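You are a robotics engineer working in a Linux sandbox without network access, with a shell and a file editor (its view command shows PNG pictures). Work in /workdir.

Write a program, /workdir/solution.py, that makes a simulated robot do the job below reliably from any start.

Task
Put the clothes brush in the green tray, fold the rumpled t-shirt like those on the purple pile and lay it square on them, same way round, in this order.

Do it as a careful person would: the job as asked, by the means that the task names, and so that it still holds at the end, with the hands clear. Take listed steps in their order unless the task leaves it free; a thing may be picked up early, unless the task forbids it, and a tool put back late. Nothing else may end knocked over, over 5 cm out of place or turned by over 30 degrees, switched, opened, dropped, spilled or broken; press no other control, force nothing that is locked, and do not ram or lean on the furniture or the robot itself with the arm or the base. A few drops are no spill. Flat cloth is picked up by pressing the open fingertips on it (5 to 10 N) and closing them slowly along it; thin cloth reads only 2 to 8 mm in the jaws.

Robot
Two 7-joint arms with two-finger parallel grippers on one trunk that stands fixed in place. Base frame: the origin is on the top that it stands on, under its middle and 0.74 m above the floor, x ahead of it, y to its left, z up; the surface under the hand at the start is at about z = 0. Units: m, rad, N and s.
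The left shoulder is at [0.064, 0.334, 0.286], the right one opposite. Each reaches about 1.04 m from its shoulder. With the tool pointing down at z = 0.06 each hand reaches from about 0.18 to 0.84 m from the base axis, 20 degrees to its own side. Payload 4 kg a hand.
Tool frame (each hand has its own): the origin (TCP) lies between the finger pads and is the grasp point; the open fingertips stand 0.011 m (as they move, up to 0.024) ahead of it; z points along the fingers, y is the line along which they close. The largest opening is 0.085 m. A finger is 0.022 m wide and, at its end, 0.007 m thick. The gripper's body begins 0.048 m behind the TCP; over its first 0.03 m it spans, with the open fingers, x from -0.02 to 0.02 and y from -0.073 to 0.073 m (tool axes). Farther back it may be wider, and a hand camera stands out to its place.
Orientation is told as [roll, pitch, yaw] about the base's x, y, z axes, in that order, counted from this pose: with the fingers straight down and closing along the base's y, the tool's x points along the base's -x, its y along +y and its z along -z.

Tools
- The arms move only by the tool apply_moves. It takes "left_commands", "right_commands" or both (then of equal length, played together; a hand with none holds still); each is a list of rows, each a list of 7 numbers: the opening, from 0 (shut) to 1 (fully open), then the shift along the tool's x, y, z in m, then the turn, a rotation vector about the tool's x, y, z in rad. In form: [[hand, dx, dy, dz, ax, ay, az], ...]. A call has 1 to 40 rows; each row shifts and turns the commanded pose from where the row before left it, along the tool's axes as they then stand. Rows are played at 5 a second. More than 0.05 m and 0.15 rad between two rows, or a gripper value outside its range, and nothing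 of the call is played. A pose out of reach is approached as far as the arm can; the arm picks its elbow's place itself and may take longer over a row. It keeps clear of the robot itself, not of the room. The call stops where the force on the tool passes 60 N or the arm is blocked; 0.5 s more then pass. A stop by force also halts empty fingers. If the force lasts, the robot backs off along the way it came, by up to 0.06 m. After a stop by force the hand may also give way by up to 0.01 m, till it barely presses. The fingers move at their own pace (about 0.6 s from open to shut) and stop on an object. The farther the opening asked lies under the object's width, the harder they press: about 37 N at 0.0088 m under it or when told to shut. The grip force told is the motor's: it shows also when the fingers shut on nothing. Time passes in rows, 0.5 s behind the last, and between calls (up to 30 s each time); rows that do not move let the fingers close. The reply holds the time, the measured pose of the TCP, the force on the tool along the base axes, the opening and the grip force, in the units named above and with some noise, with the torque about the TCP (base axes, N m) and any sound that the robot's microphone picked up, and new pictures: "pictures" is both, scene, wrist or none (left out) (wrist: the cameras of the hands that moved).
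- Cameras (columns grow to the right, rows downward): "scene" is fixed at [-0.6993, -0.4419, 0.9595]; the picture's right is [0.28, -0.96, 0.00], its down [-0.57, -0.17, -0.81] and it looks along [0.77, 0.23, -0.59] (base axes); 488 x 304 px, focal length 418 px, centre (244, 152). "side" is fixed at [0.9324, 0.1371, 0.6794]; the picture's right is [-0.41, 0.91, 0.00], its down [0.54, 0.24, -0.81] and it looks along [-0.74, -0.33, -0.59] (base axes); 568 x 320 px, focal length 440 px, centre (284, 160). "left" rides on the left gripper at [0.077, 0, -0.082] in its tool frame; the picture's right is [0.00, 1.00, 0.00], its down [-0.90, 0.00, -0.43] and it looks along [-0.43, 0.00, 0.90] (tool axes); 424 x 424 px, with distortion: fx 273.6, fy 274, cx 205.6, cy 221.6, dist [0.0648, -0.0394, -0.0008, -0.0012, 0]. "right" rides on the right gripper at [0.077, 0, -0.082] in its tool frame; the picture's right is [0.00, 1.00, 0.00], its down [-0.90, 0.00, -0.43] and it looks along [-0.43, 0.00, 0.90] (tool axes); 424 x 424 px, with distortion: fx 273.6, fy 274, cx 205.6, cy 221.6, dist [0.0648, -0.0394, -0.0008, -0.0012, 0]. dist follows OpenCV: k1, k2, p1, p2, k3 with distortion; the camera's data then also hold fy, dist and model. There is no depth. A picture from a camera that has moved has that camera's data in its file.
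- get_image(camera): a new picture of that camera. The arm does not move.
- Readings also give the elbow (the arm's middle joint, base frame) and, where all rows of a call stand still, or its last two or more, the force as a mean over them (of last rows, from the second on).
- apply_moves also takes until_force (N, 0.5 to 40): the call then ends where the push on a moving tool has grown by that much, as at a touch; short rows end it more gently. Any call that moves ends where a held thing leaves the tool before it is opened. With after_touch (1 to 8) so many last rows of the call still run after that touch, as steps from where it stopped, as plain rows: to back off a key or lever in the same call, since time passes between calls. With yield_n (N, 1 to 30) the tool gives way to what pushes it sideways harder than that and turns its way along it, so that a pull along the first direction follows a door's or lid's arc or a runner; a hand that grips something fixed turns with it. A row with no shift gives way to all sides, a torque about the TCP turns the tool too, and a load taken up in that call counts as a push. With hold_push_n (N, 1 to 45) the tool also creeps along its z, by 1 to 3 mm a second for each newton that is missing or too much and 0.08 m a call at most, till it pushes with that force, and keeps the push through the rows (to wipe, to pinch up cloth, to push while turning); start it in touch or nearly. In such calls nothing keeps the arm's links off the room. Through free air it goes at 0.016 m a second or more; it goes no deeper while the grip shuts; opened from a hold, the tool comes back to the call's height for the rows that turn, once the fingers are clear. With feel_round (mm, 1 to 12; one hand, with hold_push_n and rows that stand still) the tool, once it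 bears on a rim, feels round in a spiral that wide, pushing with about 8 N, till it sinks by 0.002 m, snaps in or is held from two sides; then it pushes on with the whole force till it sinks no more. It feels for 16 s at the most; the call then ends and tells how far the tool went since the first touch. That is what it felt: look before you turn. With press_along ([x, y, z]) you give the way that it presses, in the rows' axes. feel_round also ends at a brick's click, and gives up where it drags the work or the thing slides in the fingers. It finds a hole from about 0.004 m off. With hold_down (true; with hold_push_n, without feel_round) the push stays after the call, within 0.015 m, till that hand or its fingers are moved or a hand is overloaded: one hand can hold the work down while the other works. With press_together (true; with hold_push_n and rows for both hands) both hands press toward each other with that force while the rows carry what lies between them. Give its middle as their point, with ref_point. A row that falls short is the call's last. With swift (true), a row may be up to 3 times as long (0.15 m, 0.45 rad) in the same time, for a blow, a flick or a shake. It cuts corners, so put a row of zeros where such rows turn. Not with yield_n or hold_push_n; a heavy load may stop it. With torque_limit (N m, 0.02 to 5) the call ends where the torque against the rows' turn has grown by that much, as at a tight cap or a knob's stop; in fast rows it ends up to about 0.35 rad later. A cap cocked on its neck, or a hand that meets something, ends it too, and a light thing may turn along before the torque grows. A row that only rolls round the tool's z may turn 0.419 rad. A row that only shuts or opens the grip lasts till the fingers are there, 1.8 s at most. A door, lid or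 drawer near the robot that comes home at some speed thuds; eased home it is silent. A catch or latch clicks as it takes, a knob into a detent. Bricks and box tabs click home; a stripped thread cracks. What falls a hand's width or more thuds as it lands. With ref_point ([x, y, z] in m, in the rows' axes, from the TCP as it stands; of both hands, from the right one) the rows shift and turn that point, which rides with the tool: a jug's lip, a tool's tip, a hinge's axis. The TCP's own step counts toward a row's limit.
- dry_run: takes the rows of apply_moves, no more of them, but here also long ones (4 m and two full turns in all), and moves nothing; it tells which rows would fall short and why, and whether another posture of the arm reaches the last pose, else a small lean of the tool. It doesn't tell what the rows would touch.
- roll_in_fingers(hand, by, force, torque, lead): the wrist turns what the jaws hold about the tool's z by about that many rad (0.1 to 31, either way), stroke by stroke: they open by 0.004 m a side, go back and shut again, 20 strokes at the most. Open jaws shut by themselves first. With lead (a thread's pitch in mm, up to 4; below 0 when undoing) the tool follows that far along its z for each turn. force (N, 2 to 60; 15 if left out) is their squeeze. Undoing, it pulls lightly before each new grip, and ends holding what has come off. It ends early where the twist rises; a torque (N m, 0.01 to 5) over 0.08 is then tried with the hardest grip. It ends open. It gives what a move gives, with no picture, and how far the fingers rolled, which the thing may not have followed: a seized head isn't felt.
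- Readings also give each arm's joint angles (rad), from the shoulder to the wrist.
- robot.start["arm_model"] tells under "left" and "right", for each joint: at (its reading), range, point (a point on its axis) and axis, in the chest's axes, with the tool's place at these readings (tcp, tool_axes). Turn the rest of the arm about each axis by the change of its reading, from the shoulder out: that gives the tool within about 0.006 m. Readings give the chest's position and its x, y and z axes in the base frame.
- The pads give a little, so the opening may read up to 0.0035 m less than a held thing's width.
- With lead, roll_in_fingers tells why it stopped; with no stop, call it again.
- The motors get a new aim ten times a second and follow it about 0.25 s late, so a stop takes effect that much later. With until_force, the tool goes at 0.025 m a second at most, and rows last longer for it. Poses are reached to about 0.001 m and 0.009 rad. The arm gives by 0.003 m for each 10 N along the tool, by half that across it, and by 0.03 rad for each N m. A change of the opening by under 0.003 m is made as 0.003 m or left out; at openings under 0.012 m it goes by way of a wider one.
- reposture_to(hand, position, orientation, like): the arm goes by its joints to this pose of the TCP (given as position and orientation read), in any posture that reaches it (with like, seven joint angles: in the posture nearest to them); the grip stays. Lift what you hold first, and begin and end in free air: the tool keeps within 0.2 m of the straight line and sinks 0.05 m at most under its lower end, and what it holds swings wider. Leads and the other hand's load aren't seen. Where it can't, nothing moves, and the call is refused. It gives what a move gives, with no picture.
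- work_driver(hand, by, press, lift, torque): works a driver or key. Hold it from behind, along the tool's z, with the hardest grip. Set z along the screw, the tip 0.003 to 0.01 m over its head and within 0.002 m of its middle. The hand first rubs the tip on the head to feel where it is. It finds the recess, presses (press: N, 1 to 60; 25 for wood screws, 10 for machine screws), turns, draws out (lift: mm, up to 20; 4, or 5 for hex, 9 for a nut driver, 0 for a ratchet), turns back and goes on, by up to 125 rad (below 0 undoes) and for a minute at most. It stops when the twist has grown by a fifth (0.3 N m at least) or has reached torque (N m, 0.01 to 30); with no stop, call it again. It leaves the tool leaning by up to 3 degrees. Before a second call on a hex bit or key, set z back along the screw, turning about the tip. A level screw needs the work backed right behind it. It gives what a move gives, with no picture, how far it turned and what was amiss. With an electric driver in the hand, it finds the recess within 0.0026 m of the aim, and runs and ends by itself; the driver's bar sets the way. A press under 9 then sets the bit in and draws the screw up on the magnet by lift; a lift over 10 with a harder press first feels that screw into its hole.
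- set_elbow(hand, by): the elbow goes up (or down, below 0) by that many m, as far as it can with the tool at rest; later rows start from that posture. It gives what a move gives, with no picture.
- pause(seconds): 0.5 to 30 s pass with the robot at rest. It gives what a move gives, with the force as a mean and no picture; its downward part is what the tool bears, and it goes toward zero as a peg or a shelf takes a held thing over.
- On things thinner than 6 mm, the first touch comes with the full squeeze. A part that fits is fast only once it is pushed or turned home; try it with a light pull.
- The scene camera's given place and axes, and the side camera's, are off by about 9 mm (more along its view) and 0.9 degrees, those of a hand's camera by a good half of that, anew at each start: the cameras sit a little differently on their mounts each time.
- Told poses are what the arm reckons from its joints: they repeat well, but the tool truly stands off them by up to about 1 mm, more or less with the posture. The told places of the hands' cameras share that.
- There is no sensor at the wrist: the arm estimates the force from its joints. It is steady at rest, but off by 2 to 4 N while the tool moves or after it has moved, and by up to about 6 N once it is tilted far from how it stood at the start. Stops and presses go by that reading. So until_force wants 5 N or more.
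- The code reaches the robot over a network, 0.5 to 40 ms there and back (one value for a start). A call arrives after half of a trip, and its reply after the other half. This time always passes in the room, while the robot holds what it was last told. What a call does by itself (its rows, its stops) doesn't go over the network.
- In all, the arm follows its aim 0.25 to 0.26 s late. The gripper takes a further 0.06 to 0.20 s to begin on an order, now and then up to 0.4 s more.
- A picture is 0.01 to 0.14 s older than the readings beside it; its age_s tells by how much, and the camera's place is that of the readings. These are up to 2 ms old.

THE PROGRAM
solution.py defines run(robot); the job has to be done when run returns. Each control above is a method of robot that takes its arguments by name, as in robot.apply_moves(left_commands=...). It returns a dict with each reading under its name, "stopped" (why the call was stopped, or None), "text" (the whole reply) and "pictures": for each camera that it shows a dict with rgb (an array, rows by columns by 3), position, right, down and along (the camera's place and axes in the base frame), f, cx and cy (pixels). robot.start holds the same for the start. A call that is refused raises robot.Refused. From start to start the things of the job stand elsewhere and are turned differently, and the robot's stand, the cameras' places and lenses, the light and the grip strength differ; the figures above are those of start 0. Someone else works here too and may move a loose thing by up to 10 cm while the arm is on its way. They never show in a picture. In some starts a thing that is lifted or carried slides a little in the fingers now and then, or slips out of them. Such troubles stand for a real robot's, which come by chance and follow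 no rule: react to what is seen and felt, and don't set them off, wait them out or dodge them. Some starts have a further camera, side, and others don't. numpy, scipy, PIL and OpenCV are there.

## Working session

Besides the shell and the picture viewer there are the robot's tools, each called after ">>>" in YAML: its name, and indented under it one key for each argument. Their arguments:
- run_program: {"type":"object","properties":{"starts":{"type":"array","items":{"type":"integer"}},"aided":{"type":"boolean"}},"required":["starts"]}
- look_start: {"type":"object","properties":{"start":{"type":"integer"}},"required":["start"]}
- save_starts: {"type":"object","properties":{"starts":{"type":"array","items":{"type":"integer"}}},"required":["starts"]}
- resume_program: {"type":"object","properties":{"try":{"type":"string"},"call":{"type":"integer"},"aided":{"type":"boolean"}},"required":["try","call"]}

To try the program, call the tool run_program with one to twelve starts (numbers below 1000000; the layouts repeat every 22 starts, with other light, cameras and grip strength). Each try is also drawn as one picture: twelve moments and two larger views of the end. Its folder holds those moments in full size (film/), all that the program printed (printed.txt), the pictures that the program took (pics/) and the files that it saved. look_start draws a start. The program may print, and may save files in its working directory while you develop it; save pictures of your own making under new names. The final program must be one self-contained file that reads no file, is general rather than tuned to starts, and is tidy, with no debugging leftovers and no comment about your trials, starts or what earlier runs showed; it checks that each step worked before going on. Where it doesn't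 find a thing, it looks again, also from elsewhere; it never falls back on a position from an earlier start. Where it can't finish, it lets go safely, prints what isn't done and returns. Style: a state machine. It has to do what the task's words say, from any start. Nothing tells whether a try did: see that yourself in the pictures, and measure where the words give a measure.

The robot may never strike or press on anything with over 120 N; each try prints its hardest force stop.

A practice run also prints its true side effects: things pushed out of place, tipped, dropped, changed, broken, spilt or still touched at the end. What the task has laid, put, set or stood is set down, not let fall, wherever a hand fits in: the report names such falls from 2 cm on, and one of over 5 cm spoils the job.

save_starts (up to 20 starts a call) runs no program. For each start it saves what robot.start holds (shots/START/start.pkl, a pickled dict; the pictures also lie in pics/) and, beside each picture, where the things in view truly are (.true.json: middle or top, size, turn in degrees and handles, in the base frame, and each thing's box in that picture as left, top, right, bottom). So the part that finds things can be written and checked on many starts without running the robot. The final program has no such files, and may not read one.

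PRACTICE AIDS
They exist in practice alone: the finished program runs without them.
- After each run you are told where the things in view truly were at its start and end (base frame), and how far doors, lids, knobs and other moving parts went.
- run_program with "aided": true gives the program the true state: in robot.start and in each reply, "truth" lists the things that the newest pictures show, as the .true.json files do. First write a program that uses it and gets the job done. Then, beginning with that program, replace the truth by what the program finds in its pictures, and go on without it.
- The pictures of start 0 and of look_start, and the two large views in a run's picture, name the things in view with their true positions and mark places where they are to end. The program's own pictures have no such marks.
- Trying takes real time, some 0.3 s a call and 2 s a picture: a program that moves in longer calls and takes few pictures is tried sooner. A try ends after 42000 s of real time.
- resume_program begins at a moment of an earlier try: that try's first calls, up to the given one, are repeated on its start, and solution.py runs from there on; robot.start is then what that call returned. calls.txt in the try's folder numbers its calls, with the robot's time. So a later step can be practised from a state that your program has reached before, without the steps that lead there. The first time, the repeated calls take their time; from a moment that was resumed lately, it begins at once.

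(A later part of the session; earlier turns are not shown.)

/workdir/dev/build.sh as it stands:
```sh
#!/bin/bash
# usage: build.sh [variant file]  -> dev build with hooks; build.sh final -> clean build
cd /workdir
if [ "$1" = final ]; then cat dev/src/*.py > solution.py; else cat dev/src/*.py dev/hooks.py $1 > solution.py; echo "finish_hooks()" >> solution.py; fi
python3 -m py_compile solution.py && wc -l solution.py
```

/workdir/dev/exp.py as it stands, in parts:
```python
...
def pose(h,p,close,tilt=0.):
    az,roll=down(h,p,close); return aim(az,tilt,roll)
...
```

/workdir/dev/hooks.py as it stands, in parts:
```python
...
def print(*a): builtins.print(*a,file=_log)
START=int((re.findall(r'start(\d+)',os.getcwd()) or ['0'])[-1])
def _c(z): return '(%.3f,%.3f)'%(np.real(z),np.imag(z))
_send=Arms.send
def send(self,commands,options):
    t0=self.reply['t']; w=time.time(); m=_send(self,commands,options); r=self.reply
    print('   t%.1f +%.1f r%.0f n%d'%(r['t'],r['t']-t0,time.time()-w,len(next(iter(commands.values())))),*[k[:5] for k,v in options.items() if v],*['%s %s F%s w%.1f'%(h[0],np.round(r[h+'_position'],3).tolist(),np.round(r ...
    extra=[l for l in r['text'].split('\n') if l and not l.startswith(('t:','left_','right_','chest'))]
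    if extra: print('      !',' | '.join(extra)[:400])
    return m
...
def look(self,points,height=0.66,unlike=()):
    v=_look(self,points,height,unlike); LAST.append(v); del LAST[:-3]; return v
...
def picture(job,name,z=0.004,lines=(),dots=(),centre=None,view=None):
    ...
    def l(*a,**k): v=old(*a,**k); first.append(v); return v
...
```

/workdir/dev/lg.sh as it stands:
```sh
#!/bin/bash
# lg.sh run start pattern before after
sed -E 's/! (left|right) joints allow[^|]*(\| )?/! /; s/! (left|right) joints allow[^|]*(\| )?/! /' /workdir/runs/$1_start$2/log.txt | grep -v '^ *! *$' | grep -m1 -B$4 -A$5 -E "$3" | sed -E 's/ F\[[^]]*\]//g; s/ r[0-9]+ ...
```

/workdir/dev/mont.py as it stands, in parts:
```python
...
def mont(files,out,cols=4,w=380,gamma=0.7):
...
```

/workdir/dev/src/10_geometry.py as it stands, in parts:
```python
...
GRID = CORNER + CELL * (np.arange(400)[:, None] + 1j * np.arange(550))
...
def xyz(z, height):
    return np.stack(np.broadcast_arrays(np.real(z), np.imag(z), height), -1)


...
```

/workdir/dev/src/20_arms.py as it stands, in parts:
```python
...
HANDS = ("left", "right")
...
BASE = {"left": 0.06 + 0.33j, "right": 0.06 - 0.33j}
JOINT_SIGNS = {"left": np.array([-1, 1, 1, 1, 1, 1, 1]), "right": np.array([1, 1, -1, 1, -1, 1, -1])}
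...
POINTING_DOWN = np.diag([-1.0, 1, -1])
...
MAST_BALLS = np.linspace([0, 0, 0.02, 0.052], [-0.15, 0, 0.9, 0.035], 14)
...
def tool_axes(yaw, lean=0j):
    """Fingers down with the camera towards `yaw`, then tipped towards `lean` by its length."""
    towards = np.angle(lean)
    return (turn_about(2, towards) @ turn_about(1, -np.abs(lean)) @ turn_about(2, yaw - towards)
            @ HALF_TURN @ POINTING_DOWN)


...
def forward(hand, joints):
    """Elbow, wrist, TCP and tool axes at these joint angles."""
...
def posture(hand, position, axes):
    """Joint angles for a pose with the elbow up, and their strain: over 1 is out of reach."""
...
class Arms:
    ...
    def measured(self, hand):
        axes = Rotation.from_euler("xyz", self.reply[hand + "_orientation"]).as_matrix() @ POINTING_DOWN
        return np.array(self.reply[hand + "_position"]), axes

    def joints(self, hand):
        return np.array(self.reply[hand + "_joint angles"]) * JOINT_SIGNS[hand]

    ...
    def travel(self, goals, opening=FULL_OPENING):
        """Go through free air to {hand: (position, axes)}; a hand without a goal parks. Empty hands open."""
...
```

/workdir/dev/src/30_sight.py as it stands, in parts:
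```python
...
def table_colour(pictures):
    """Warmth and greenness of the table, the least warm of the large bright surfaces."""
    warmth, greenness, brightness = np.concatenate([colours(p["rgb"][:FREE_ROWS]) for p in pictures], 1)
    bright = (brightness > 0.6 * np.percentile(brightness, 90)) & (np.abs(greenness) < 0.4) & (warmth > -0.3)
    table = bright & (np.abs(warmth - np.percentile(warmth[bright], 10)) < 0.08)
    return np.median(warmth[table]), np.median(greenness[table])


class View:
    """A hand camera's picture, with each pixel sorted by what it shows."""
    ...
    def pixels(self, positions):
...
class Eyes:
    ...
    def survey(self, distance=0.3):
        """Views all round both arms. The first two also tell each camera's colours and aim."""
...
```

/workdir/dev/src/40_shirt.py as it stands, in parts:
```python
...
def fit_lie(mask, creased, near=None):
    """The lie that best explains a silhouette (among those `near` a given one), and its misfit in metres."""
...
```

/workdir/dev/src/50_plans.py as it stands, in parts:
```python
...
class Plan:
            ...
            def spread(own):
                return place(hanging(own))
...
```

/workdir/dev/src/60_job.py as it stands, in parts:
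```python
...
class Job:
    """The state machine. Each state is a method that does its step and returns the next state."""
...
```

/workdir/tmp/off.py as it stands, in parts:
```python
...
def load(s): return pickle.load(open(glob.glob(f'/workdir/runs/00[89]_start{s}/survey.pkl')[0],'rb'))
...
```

```bash
cd /workdir && python3 - <<'E'
import pickle,numpy as np
st=pickle.load(open('/workdir/shots/0/start.pkl','rb'))
m=st['arm_model']; print(m.keys()); print(str(m['left'])[:1100]); print([ (j['range']) for j in m['right']['joints']] if 'joints' in m['right'] else '')
E
```

```text
dict_keys(['left', 'right'])
{'at': [0.81036, 0.58695, 0.13387, 0.86202, -0.0754, 1.69489, 2.43526], 'range': [[-3.05433, 3.05433], [-2.19911, 2.19911], [-3.05433, 3.05433], [0.03491, 2.53073], [-3.05433, 3.05433], [-2.04204, 2.04204], [-3.05433, 3.05433]], 'point': [[0.06, 0.33, -0.1283], [0.0639, 0.3337, 0.0], [0.1488, 0.2537, 0.1752], [0.225, 0.1644, 0.3499], [0.378, 0.0251, 0.3756], [0.4577, -0.0434, 0.3889], [0.4577, -0.0438, 0.2214]], 'axis': [[0.0, 0.0, -1.0], [0.7245, 0.6892, 0.0], [0.3817, -0.4012, 0.8327], [0.6414, 0.7636, 0.0739], [0.7537, -0.6452, 0.1254], [0.6504, 0.7596, -0.0009], [0.0007, -0.0017, -1.0]], 'slides': [False, False, False, False, False, False, False], 'tcp': [0.4578, -0.0441, 0.0794], 'tool_axes': [[-1.0, 0.0018, -0.0007], [0.0018, 1.0, -0.0017], [0.0007, -0.0017, -1.0]]}
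```

```bash
cd /workdir && python3 - <<'E'
p='dev/hooks.py'; s=open(p).read()
s=s.replace("""*['%s %s F%s w%.1f'%(h[0],np.round(r[h+'_position'],3).tolist(),np.round(r[h+'_ft_force']).astype(int).tolist(),1e3*r[h+'_grip_width']) for h in HANDS if h+'_commands' in commands]""",
"""*['%s %s F%s w%.1f dq%s'%(h[0],_v(r[h+'_position'],3),_v(r[h+'_ft_force'],0),1e3*r[h+'_grip_width'],_v((self.joints(h)-posture(h,*self.measured(h))[0])[[0,2,4]],1)) for h in HANDS if h+'_commands' in commands]""")
s=s.replace("def _c(z)","def _v(a,n): return '['+' '.join('%.*f'%(n,x) for x in a)+']'\ndef _c(z)")
s=s.replace("""    extra=[l for l in r['text'].split('\\n') if l and not l.startswith(('t:','left_','right_','chest'))]""","""    extra=[l for l in r['text'].split('\\n') if l and not l.startswith(('t:','left_','right_','chest','stopped')) and 'joints allow' not in l]""")
s=s.replace("r['stopped'] or '')","(r['stopped'] or '').split(';')[0][:110])")
open(p,'w').write(s)
E
cat > dev/v11.py <<'E'
def run(robot):
    job=Job(robot); A=job.arms; rng=np.random.default_rng(START)
    try: job.survey()
    except Setback as e: print('sb',e)
    site=job.site
    def show(tag):
        for h in HANDS:
            m=posture(h,*A.measured(h))[0]; q=A.joints(h); print('J',tag,h[0],'model',_v(m,2),'real',_v(q,2),'elbow off %.2f'%np.linalg.norm(forward(h,m)[0]-A.reply[h+'_elbow']))
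    def fix(h):
        p,ax=A.pose[h]; m=posture(h,p,ax)[0]; t=A.reply['t']
        try:
            if START%2: A.reply=robot.reposture_to(hand=h,position=p.tolist(),orientation=Rotation.from_matrix(ax@POINTING_DOWN.T).as_euler('xyz').tolist(),like=(m*JOINT_SIGNS[h]).tolist())
            else: A.reply=robot.set_elbow(hand=h,by=0.3)
            print('fix',h,'%.1f'%(A.reply['t']-t),A.reply['stopped'],[l for l in A.reply['text'].split('\n') if l and not l.startswith(('t:','left_','right_','chest'))])
        except robot.Refused as e: print('refused',e)
    for i in range(14):
        h=HANDS[i//2%2]; ok=GRID[(site.ease[h]<0.3)&(site.room>0.05)]; z=ok[rng.integers(len(ok))]
        try:
            if i%2: job.eyes.look(z+0.1*np.array([1,-1,1j,-1j]))
            else: A.travel({h:(xyz(z,0.16),tool_axes(np.angle(z-BASE[h])+rng.uniform(-1.3,1.3)))})
        except Setback as e: print('sb',e)
        show('go')
        if START>1:
            for g in HANDS:
                if abs(A.joints(g)[2])>0.3: fix(g); show('fx')
E
dev/build.sh dev/v11.py
```

```text
1686 solution.py
```

>>> run_program:
  starts: [0,20,17]

```text
start 0: the program ran to its end; ended at 55 s after 39 calls; force stops 0; side effects: none; picture: runs/011_start0/film.png
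truly, at the start (base frame, m): clothes brush middle [0.286, -0.508, 0.079], turned -95.0 degrees; green tray top [0.266, 0.164, 0.004], turned -102.0 degrees; small t-shirt middle [0.141, -0.14, 0.026], its own corners (two of the hem, then the upper outer ends) [[0.159, -0.145, 0.001], [0.122, -0.09, 0.001], [0.098, -0.055, 0.005], [0.211, -0.21, 0.001]], the middle of its top edge [0.134, -0.025, 0.001], 24% lying open; folded school t-shirt middle [0.279, -0.516, 0.052], turned -106.0 degrees; folded school t-shirt middle [0.279, -0.527, 0.031], turned -105.0 degrees; folded school t-shirt middle [0.286, -0.521, 0.01], turned -108.0 degrees
truly, at the end (base frame, m): clothes brush middle [0.286, -0.508, 0.079], turned -95.0 degrees; green tray top [0.266, 0.164, 0.004], turned -102.0 degrees; small t-shirt middle [0.141, -0.14, 0.026], its own corners (two of the hem, then the upper outer ends) [[0.159, -0.145, 0.001], [0.122, -0.09, 0.001], [0.098, -0.055, 0.005], [0.211, -0.21, 0.001]], the middle of its top edge [0.134, -0.025, 0.001], 24% lying open; folded school t-shirt middle [0.279, -0.516, 0.052], turned -106.0 degrees; folded school t-shirt middle [0.279, -0.527, 0.031], turned -105.0 degrees

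start 20: the program ran to its end; ended at 75 s after 57 calls; force stops 0; side effects: none; picture: runs/011_start20/film.png
truly, at the start (base frame, m): clothes brush middle [0.221, -0.482, 0.079], turned -74.0 degrees; green tray top [0.204, 0.148, 0.004], turned -102.0 degrees; small t-shirt middle [0.185, -0.098, 0.026], its own corners (two of the hem, then the upper outer ends) [[0.202, -0.105, 0.001], [0.17, -0.047, 0.001], [0.149, -0.01, 0.005], [0.249, -0.174, 0.001]], the middle of its top edge [0.188, 0.017, 0.001], 24% lying open; folded school t-shirt middle [0.218, -0.491, 0.052], turned -86.0 degrees; folded school t-shirt middle [0.224, -0.494, 0.031], turned -85.0 degrees; folded school t-shirt middle [0.229, -0.489, 0.01], turned -88.0 degrees
truly, at the end (base frame, m): clothes brush middle [0.221, -0.482, 0.079], turned -74.0 degrees; green tray top [0.204, 0.148, 0.004], turned -102.0 degrees; small t-shirt middle [0.185, -0.098, 0.026], its own corners (two of the hem, then the upper outer ends) [[0.202, -0.105, 0.001], [0.17, -0.047, 0.001], [0.149, -0.01, 0.005], [0.249, -0.174, 0.001]], the middle of its top edge [0.188, 0.017, 0.001], 24% lying open

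start 17: the program ran to its end; ended at 105 s after 54 calls; force stops 0; side effects: none; picture: runs/011_start17/film.png
truly, at the start (base frame, m): clothes brush middle [0.559, 0.403, 0.079], turned 90.0 degrees; green tray top [0.171, -0.116, 0.004], turned 82.0 degrees; small t-shirt middle [0.335, 0.061, 0.026], its own corners (two of the hem, then the upper outer ends) [[0.329, 0.079, 0.001], [0.305, 0.017, 0.001], [0.29, -0.023, 0.005], [0.352, 0.158, 0.001]], the middle of its top edge [0.245, -0.01, 0.001], 24% lying open; folded school t-shirt middle [0.565, 0.411, 0.052], turned 78.0 degrees; folded school t-shirt middle [0.567, 0.42, 0.031], turned 79.0 degrees; folded school t-shirt middle [0.56, 0.416, 0.01], turned 77.0 degrees; green tray middle [0.171, -0.116, 0.013], turned 82.0 degrees
truly, at the end (base frame, m): clothes brush middle [0.559, 0.403, 0.079], turned 90.0 degrees; green tray top [0.171, -0.116, 0.004], turned 82.0 degrees; small t-shirt middle [0.335, 0.061, 0.026], its own corners (two of the hem, then the upper outer ends) [[0.329, 0.079, 0.001], [0.305, 0.017, 0.001], [0.29, -0.023, 0.005], [0.352, 0.158, 0.001]], the middle of its top edge [0.245, -0.01, 0.001], 24% lying open
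```

```bash
cd /workdir && grep -E "^(J go r|sb)" runs/011_start0/log.txt | cut -c1-130 | head -16; for s in 20 17; do grep -E "^(J|fix|refused|sb)" runs/011_start$s/log.txt | grep -E "^(J .. r|fix right|ref|sb)" | cut -c1-170 | head -18; done
```

```text
J go r model [-1.00 -0.28 -0.00 1.65 -0.00 1.42 -0.00] real [0.48 -0.54 -0.66 1.67 -0.58 1.64 0.73] elbow off 0.24
J go r model [0.30 -0.09 0.00 1.16 0.00 1.77 0.00] real [1.09 -0.14 -0.62 1.18 -0.13 1.78 0.12] elbow off 0.04
J go r model [0.84 0.38 0.00 1.90 -0.00 0.86 1.27] real [1.28 0.42 -0.60 1.92 0.30 0.90 0.95] elbow off 0.07
J go r model [-1.51 0.03 -0.00 1.04 0.01 1.78 -0.01] real [-0.25 0.01 -1.31 1.07 0.04 1.77 -0.06] elbow off 0.01
J go r model [-0.99 -0.28 -0.00 1.65 -0.01 1.41 0.01] real [-0.07 -0.38 -0.51 1.67 -0.33 1.48 0.40] elbow off 0.13
J go r model [0.30 0.03 0.00 1.05 -0.00 1.77 -0.00] real [0.42 0.03 -0.14 1.05 0.01 1.77 -0.01] elbow off 0.00
J go r model [0.75 0.64 0.00 1.44 -0.01 1.06 -0.59] real [0.70 0.64 0.09 1.44 -0.07 1.06 -0.54] elbow off 0.02
J go r model [0.30 -0.08 0.00 1.16 0.00 1.77 0.00] real [0.43 -0.09 -0.11 1.16 -0.01 1.77 0.01] elbow off 0.01
J go r model [-0.99 -0.28 -0.00 1.65 -0.01 1.41 0.01] real [-0.04 -0.38 -0.53 1.67 -0.34 1.48 0.41] elbow off 0.13
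J go r model [0.44 -0.08 0.00 1.16 0.01 1.78 -0.01] real [0.49 -0.08 -0.05 1.16 -0.00 1.78 -0.01] elbow off 0.01
J go r model [0.45 0.14 0.00 2.26 0.01 0.74 1.28] real [0.67 0.14 -0.25 2.27 0.06 0.74 1.22] elbow off 0.01
J go r model [-0.75 0.19 -0.00 0.96 0.00 1.56 -0.00] real [-0.27 0.20 -0.70 0.97 0.21 1.57 -0.13] elbow off 0.03
J go r model [-1.00 -0.28 -0.00 1.65 0.00 1.42 0.00] real [-0.19 -0.35 -0.47 1.67 -0.27 1.46 0.33] elbow off 0.11
J go r model [-1.00 -0.28 -0.00 1.65 0.00 1.42 0.00] real [-0.19 -0.35 -0.47 1.67 -0.27 1.46 0.33] elbow off 0.11
J go r model [-1.01 -0.28 -0.00 1.65 0.01 1.42 -0.00] real [0.50 -0.55 -0.66 1.67 -0.59 1.65 0.75] elbow off 0.25
fix right 2.0 None ['right hand out of reach, approached as far as the arm can: row 1']
J fx r model [-1.01 -0.27 -0.00 1.65 0.01 1.42 -0.00] real [-0.15 -0.36 -0.48 1.67 -0.28 1.47 0.35] elbow off 0.12
J go r model [0.90 -0.08 0.00 1.15 -0.00 1.78 -0.00] real [0.57 -0.08 0.27 1.15 0.04 1.78 -0.04] elbow off 0.01
J fx r model [0.90 -0.09 0.00 1.16 -0.00 1.77 -0.00] real [0.57 -0.08 0.27 1.15 0.04 1.77 -0.04] elbow off 0.01
J go r model [0.01 0.55 0.00 1.60 0.00 0.98 -0.06] real [0.07 0.55 -0.09 1.61 0.05 0.98 -0.11] elbow off 0.01
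J fx r model [0.01 0.55 0.00 1.60 0.00 0.98 -0.06] real [0.07 0.55 -0.09 1.61 0.05 0.98 -0.11] elbow off 0.01
J go r model [-1.20 -0.20 -0.00 1.25 0.00 1.80 -0.00] real [-0.49 -0.25 -0.42 1.26 -0.19 1.81 0.21] elbow off 0.07
J fx r model [-1.20 -0.20 -0.00 1.24 -0.00 1.80 0.00] real [-0.49 -0.24 -0.42 1.25 -0.19 1.82 0.21] elbow off 0.07
fix right 0.8 None ['right hand out of reach, approached as far as the arm can: row 1']
J fx r model [-1.20 -0.20 -0.00 1.24 -0.00 1.80 0.00] real [-0.49 -0.24 -0.42 1.25 -0.19 1.82 0.21] elbow off 0.07
J go r model [-0.99 -0.27 -0.00 1.65 -0.01 1.42 0.01] real [-0.44 -0.31 -0.34 1.66 -0.18 1.44 0.22] elbow off 0.07
J fx r model [-0.99 -0.27 -0.00 1.65 -0.00 1.42 0.01] real [-0.44 -0.31 -0.34 1.66 -0.18 1.44 0.22] elbow off 0.07
fix right 0.9 None ['right hand out of reach, approached as far as the arm can: row 1']
J fx r model [-0.99 -0.27 -0.00 1.65 -0.00 1.42 0.01] real [-0.44 -0.31 -0.34 1.66 -0.18 1.44 0.22] elbow off 0.07
J go r model [-0.99 -0.27 -0.00 1.65 -0.00 1.42 0.01] real [-0.44 -0.31 -0.34 1.66 -0.18 1.44 0.22] elbow off 0.07
fix right 0.9 None ['right hand out of reach, approached as far as the arm can: row 1']
J fx r model [-1.00 -0.27 -0.00 1.65 -0.00 1.42 0.00] real [-0.44 -0.31 -0.34 1.66 -0.18 1.44 0.22] elbow off 0.07
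J go r model [-1.00 -0.28 -0.00 1.65 -0.01 1.41 0.01] real [0.24 -0.46 -0.62 1.67 -0.47 1.55 0.58] elbow off 0.19
J fx r model [-0.99 -0.28 -0.00 1.65 -0.01 1.41 0.01] real [0.24 -0.46 -0.62 1.67 -0.47 1.55 0.58] elbow off 0.19
fix right 3.9 None []
J fx r model [-1.01 -0.28 -0.00 1.65 0.00 1.41 -0.00] real [-1.03 -0.28 0.01 1.66 0.01 1.41 -0.01] elbow off 0.00
J go r model [-1.00 -0.28 -0.00 1.65 -0.00 1.41 0.00] real [-1.02 -0.28 0.01 1.66 0.01 1.41 -0.01] elbow off 0.00
J fx r model [-1.00 -0.28 -0.00 1.65 0.00 1.41 -0.00] real [-1.02 -0.28 0.01 1.66 0.01 1.41 -0.01] elbow off 0.00
J go r model [1.02 0.74 0.00 1.26 -0.01 1.15 0.35] real [0.71 0.83 0.64 1.24 -0.49 1.23 0.68] elbow off 0.10
fix right 2.3 None []
J fx r model [1.02 0.73 0.00 1.26 -0.00 1.15 0.35] real [1.00 0.73 0.01 1.26 -0.01 1.15 0.35] elbow off 0.01
J go r model [0.59 -0.09 0.00 1.17 0.01 1.76 -0.00] real [0.64 -0.09 -0.04 1.17 -0.00 1.76 -0.00] elbow off 0.01
J go r model [-1.00 -0.27 -0.00 1.65 0.00 1.41 0.00] real [0.04 -0.40 -0.56 1.67 -0.37 1.50 0.45] elbow off 0.15
J fx r model [-1.00 -0.27 -0.00 1.65 0.00 1.41 -0.00] real [0.04 -0.40 -0.56 1.67 -0.37 1.50 0.45] elbow off 0.15
fix right 4.2 None []
J fx r model [-1.00 -0.27 -0.00 1.65 -0.00 1.42 -0.00] real [-1.02 -0.27 0.01 1.65 0.01 1.42 -0.02] elbow off 0.00
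J go r model [1.19 0.32 0.00 0.75 0.00 1.62 -0.00] real [0.78 0.43 0.95 0.73 -0.52 1.67 0.23] elbow off 0.08
J fx r model [1.19 0.33 0.00 0.75 0.01 1.62 -0.00] real [0.78 0.43 0.95 0.73 -0.52 1.67 0.23] elbow off 0.08
fix right 3.8 None []
J fx r model [1.20 0.33 0.00 0.75 -0.00 1.62 0.00] real [1.19 0.33 0.02 0.75 -0.01 1.62 0.00] elbow off 0.01
```

```bash
cd /workdir && sed -i 's/lab=1/lab=0/' dev/mont.py; cat dev/mont.py | head -20; python3 - <<'E'
import sys; sys.path.insert(0,'/workdir/dev')
from mont import mont
import cv2,glob
L=[(76,[3,4,5,6]),(82,[4,5,6,7,8]),(84,[3,7,8,9,10,11,12]),(86,[3,4,5,6]),(83,[2,3,4,5])]
mont([cv2.imread(f'/workdir/runs/010_start{s}/d_{k:02d}.png') for s,ks in L for k in ks],'/workdir/tmp/a.png',6,260,1)
E
```

```text
import sys,cv2,numpy as np,os
def mont(files,out,cols=4,w=380,gamma=0.7):
    ims=[]
    for f in files:
        im=cv2.imread(f) if isinstance(f,str) else f
        s=w/max(im.shape[:2]); im=cv2.resize(im,None,fx=s,fy=s,interpolation=cv2.INTER_AREA if s<1 else cv2.INTER_CUBIC)
        im=(255*(im/255.)**gamma).astype('u1')
        if isinstance(f,str): cv2.putText(im,f.split('/')[-3].split('_',1)[-1]+' '+os.path.basename(f)[:-4] if f.count('/')>2 else f[-30:-4],(3,14),0,0.45,(0,255,255),1)
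        ims.append(im)
    rows=[]
    for i in range(0,len(ims),cols):
        r=ims[i:i+cols]; h=max(x.shape[0] for x in r); o=np.zeros((h,w*cols,3),'u1')
        for j,x in enumerate(r): o[:x.shape[0],j*w:j*w+x.shape[1]]=x
        rows.append(o)
    cv2.imwrite(out,np.vstack(rows))
if __name__=='__main__':
    mont(sys.argv[4:],sys.argv[1],int(sys.argv[2]),int(sys.argv[3]))
```

View /workdir/tmp/a.png

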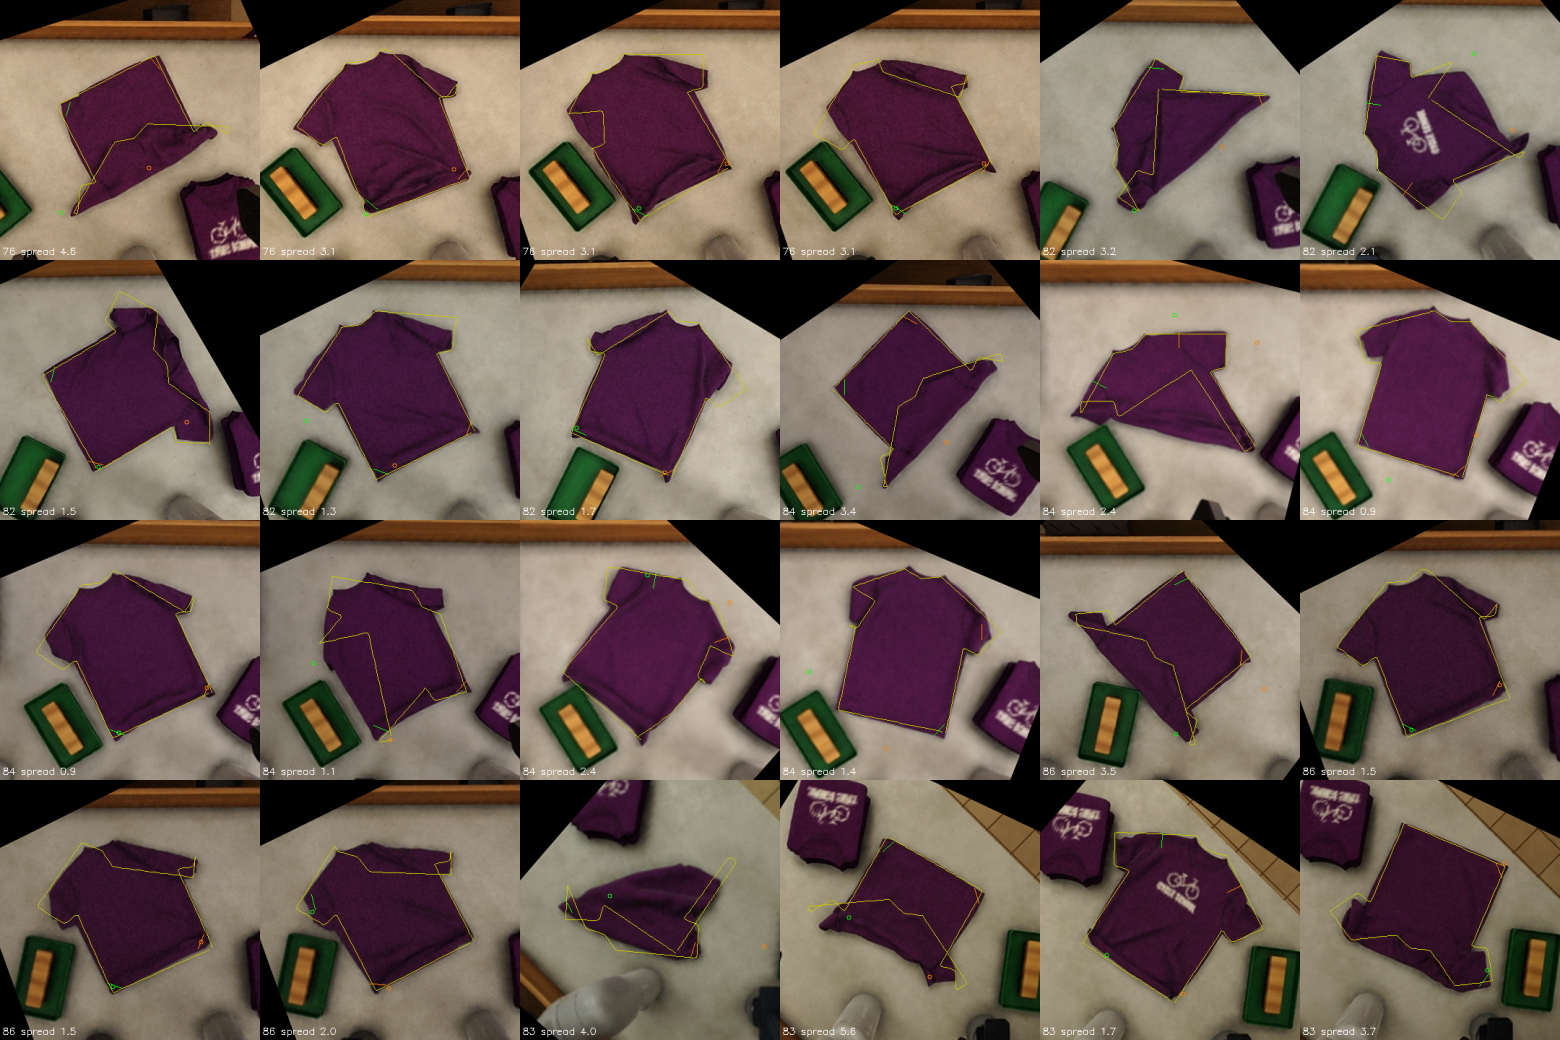

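```bash
cd /workdir && dev/lg.sh 010 81 "== fold_side" 3 22 200 | grep -v swift; ls runs/010_start81/pics | tr '\n' ' ' | tail -c 900; cat runs/010_start81/pics/$(ls runs/010_start81/pics | grep json | tail -1) | head -c 600; grep -n "" runs/010_start81/calls.txt | sed -n '100,112p' | tr '\n' ' '
```

```text
shirt area 0.1393 box 0.488 x 0.426 print 0.0000 views 1 (0.407,0.189)
  fit False 7.5
== fold_side t 180.9
  plan right (0.197,0.060) -> (0.297,0.019) yaw 0.39 lean 0.00 cost 0.60
  plan left (0.245,0.362) -> (0.478,0.264) yaw -0.61 lean 0.45 cost 0.60
picture 6 fold_side 0.6
   t187.4 +2.3 n5 l [0.245, 0.362, 0.027] w42.5 r [0.197, 0.061, 0.025] w42.5  
   t190.3 +2.9 n5 l [0.245, 0.361, 0.028] w3.1 r [0.197, 0.061, 0.027] w3.1  
   t193.4 +3.1 n13 l [0.479, 0.265, 0.032] w3.1 r [0.297, 0.019, 0.033] w3.1  
   t194.5 +1.1 n1 l [0.479, 0.265, 0.031] w42.5 r [0.297, 0.019, 0.033] w42.5  
shirt area 0.0891 box 0.430 x 0.293 print 0.0000 views 1 (0.460,0.166)
  fit True 7.9 crease at hem/shoulder 46 34
== fold_side t 198.1
  plan right (0.420,-0.034) -> (0.361,-0.006) yaw 1.92 lean 0.00 cost 0.88
  plan left (0.654,0.197) -> (0.388,0.321) yaw 7.11 lean 0.15 cost 0.88
picture 7 fold_side 0.9
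   t203.1 +1.6 n5 l [0.655, 0.198, 0.025] w42.1 r [0.42, -0.033, 0.024] w42.1  
   t206.2 +3.1 n5 l [0.654, 0.198, 0.027] w3.5 r [0.421, -0.032, 0.026] w3.5  
   t210.5 +4.3 n15 l [0.389, 0.322, 0.032] w3.5 r [0.362, -0.006, 0.033] w3.5  
   t211.6 +1.1 n1 l [0.388, 0.321, 0.031] w41.7 r [0.362, -0.006, 0.033] w41.7  
 034_left.png 042_right.json 042_right.png 044_left.json 044_left.png 047_left.json 047_left.png 058_left.json 058_left.png 061_left.json 061_left.png 073_left.json 073_left.png 076_left.json 076_left.png 077_right.json 077_right.png 088_left.json 088_left.png 091_left.json 091_left.png 092_right.json 092_right.png 103_left.json 103_left.png 106_left.json 106_left.png 107_right.json 107_right.png 118_left.json 118_left.png 120_right.json 120_right.png 121_left.json 121_left.png 130_right.json 130_right.png 132_right.json 132_right.png 133_left.json 133_left.png 141_left.json 141_left.png 143_right.json 143_right.png 152_left.json 152_left.png 154_left.json 154_left.png 157_right.json 157_right.png 165_left.json 165_left.png 167_left.json 167_left.png 177_left.json 177_left.png 179_right.json 179_right.png 189_left.json 189_left.png 192_left.json 192_left.png 193_right.json 193_right.png {"position": [0.4307, 0.0675, 0.2133], "right": [0.8383, 0.5452, 0.0041], "down": [0.4898, -0.7564, 0.4336], "along": [0.2395, -0.3614, -0.9011], "f": 273.6, "cx": 205.6, "cy": 221.6, "fy": 274.0, "dist": [0.0648, -0.0394, -0.0008, -0.0012, 0], "model": "radial", "age_s": 0.047}100:100 190.3 s apply_moves 101:101 193.4 s apply_moves 102:102 194.5 s apply_moves 103:103 195.6 s apply_moves 104:104 198.1 s apply_moves 105:105 198.1 s get_image 106:106 201.5 s apply_moves 107:107 201.6 s get_image 108:108 201.6 s get_image 109:109 203.1 s apply_moves 110:110 206.2 s apply_moves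 111:111 210.5 s apply_moves 112:112 211.6 s apply_moves 
```

```bash
cd /workdir && cat > dev/rect.py <<'E'
import json,glob,re,sys
for f in sorted(glob.glob('/workdir/dev/src/[1-5]*.py')): exec(compile(open(f).read(),f,'exec'))
sys.path.insert(0,'/workdir/dev')
from mont import mont
def squints(d):
    s=re.findall(r'squint \((.*),(.*)\)',open(d+'/log.txt').read())[:2]; return {h:complex(float(a),float(b))/1e3 for h,(a,b) in zip(HANDS,s)}
def view(d,n,sq=None):
    f=glob.glob(f'{d}/pics/{n:03d}_*.json')[0]; p=json.load(open(f)); p['rgb']=cv2.imread(f[:-4]+'png')[:,:,::-1]; h=f.split('_')[-1][:-5]
    return View(p,MAST_BALLS,0.085,table_colour([p]),(sq or squints(d)).get(h,0j))
def rect(v,centre,up,size=0.56,z=0.004,N=400,marks=(),grid=True):
    t=np.linspace(-size/2,size/2,N); fine=centre+up*(-t[:,None]-1j*t[None,:])
    im=cv2.remap(v.picture['rgb'],*v.pixels(xyz(fine,z)),cv2.INTER_CUBIC)[:,:,::-1].copy(); im=(255*(im/255.)**0.6).astype('u1')
    def px(p): q=(p-centre)/up; return int(round((-q.imag/size+.5)*(N-1))),int(round((-q.real/size+.5)*(N-1)))
    if grid:
        for a in np.arange(-6,7)*0.05:
            for b in np.arange(-6,7)*0.05: cv2.circle(im,px(centre+up*complex(a,b)),1,(0,255,255) if b else (255,255,0),-1)
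    for m in marks: cv2.circle(im,px(m),4,(0,255,0),1)
    return im
E
python3 - <<'E'
exec(open('/workdir/dev/rect.py').read())
import pickle
d='/workdir/runs/010_start81'; m=np.unpackbits(pickle.load(open(d+'/m_06.pkl','rb'))[0]).reshape(GRID.shape)>0; lie,c=fit_lie(m,False); print(lie)
M={118:[0.197+0.06j,0.297+0.019j,0.245+0.362j,0.478+0.264j],130:[0.42-0.034j,0.361-0.006j,0.654+0.197j,0.388+0.321j]}
mont([rect(view(d,n),lie.spread(0.2j),1j*lie.turn,N=480,marks=M.get(n,())) for n in(118,130,141)],'/workdir/tmp/a.png',3,480,1)
E
```

```text
Lie(origin=(0.3242164938230832-0.004716292367408725j), turn=(0.9231674453014596-0.38439805922451886j), crease=(0.7736079517007765-8.80396619397j), ridge=(0.9991721701636718+0.04068137621097166j))
```

View /workdir/tmp/a.png

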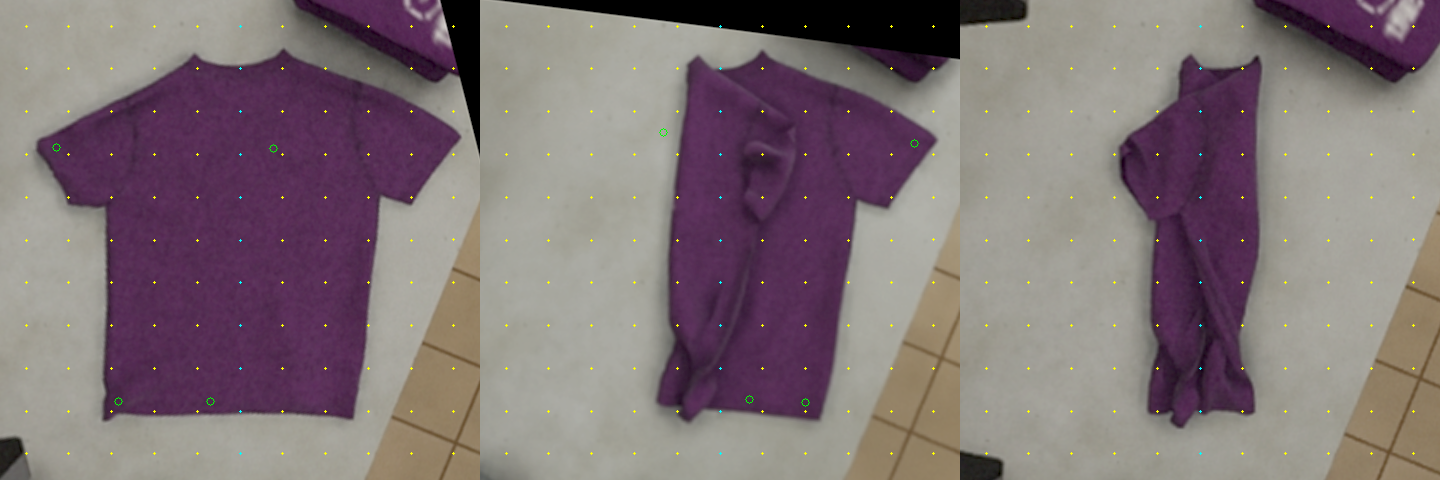

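```bash
cd /workdir && python3 - <<'E'
exec(open('/workdir/dev/rect.py').read())
out=[]
PAL=np.array([(0,0,0),(200,200,200),(90,140,170),(140,30,140),(40,160,40),(0,140,255),(120,60,30)],'u1')
for s,ks in((84,[12,13]),(66,[17,18])):
    d=f'/workdir/runs/010_start{s}'; F=sorted(glob.glob(d+'/pics/*.json')); F=[f for f in F if not f.split('/')[-1].startswith('000')]
    for k in ks:
        v=view(d,int(F[k].split('/')[-1][:3])); out+=[v.picture['rgb'][:,:,::-1],PAL[v.labels]]
mont(out,'/workdir/tmp/a.png',4,300,1)
E
dev/lg.sh 010 84 "== take_brush" 1 12 150;  dev/lg.sh 010 66 "== check_brush" 8 4 150
```

```text
  pile (0.277,-0.422) -31 tray (0.204,0.130)
== take_brush t 12.8
   t16.7 +3.9 n5 swift l [0.222, -0.285, 0.362] w85.1 r [0.222, -0.582, 0.46] w85.1  
   t18.1 +1.4 n3 swift l [0.275, -0.176, 0.553] w85.1  
take_brush: the brush was not found
   t19.5 +1.4 n1 l [0.275, -0.177, 0.553] w60.4 r [0.222, -0.582, 0.46] w60.1  
== survey t 19.5
   t22.4 +2.9 n7 swift l [0.398, 0.379, 0.533] w85.1 r [0.397, -0.381, 0.533] w85.1  
   t24.9 +2.5 n4 swift l [0.39, 0.415, 0.532] w85.1 r [0.391, -0.415, 0.532] w85.1  
   t27.2 +2.3 n5 swift l [0.213, 0.628, 0.532] w85.1 r [0.37, -0.2, 0.532] w85.1  
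   t28.5 +1.3 n3 swift r [0.213, -0.031, 0.533] w85.1  
   t31.9 +3.4 n10 swift l [0.37, 0.2, 0.533] w85.1 r [0.214, -0.628, 0.533] w85.1  
   t33.1 +1.2 n3 swift l [0.213, 0.031, 0.533] w85.1  
squint (3.952,-14.993)
== place_brush t 72.1
   t74.1 +2.0 n3 swift r [0.266, 0.164, 0.239] w34.0  
   t76.0 +1.9 n3 r [0.266, 0.165, 0.139] w34.0  
   t77.3 +1.3 n4 r [0.266, 0.164, 0.058] w34.0  
   t79.4 +2.1 n2 until r [0.266, 0.165, 0.029] w34.0  stopped in row 2 (right hand): the force on the tool changed by as much as was asked; the comman
      ! stopped in row 2 (right hand): the force on the tool changed by as much as was asked; the commanded pose now lies on the row's line, as far al
   t80.3 +0.9 n1 r [0.266, 0.165, 0.029] w62.0  
   t81.5 +1.2 n3 swift r [0.265, 0.164, 0.199] w62.0  
== check_brush t 81.5
   t83.9 +2.4 n4 swift l [0.222, 0.583, 0.46] w85.2 r [0.216, 0.072, 0.359] w84.8  
   t86.1 +2.2 n3 swift r [0.23, -0.028, 0.552] w84.8  
check_brush: the brush was not found
   t87.9 +1.8 n1 l [0.222, 0.582, 0.46] w60.4 r [0.231, -0.028, 0.553] w60.0  
```

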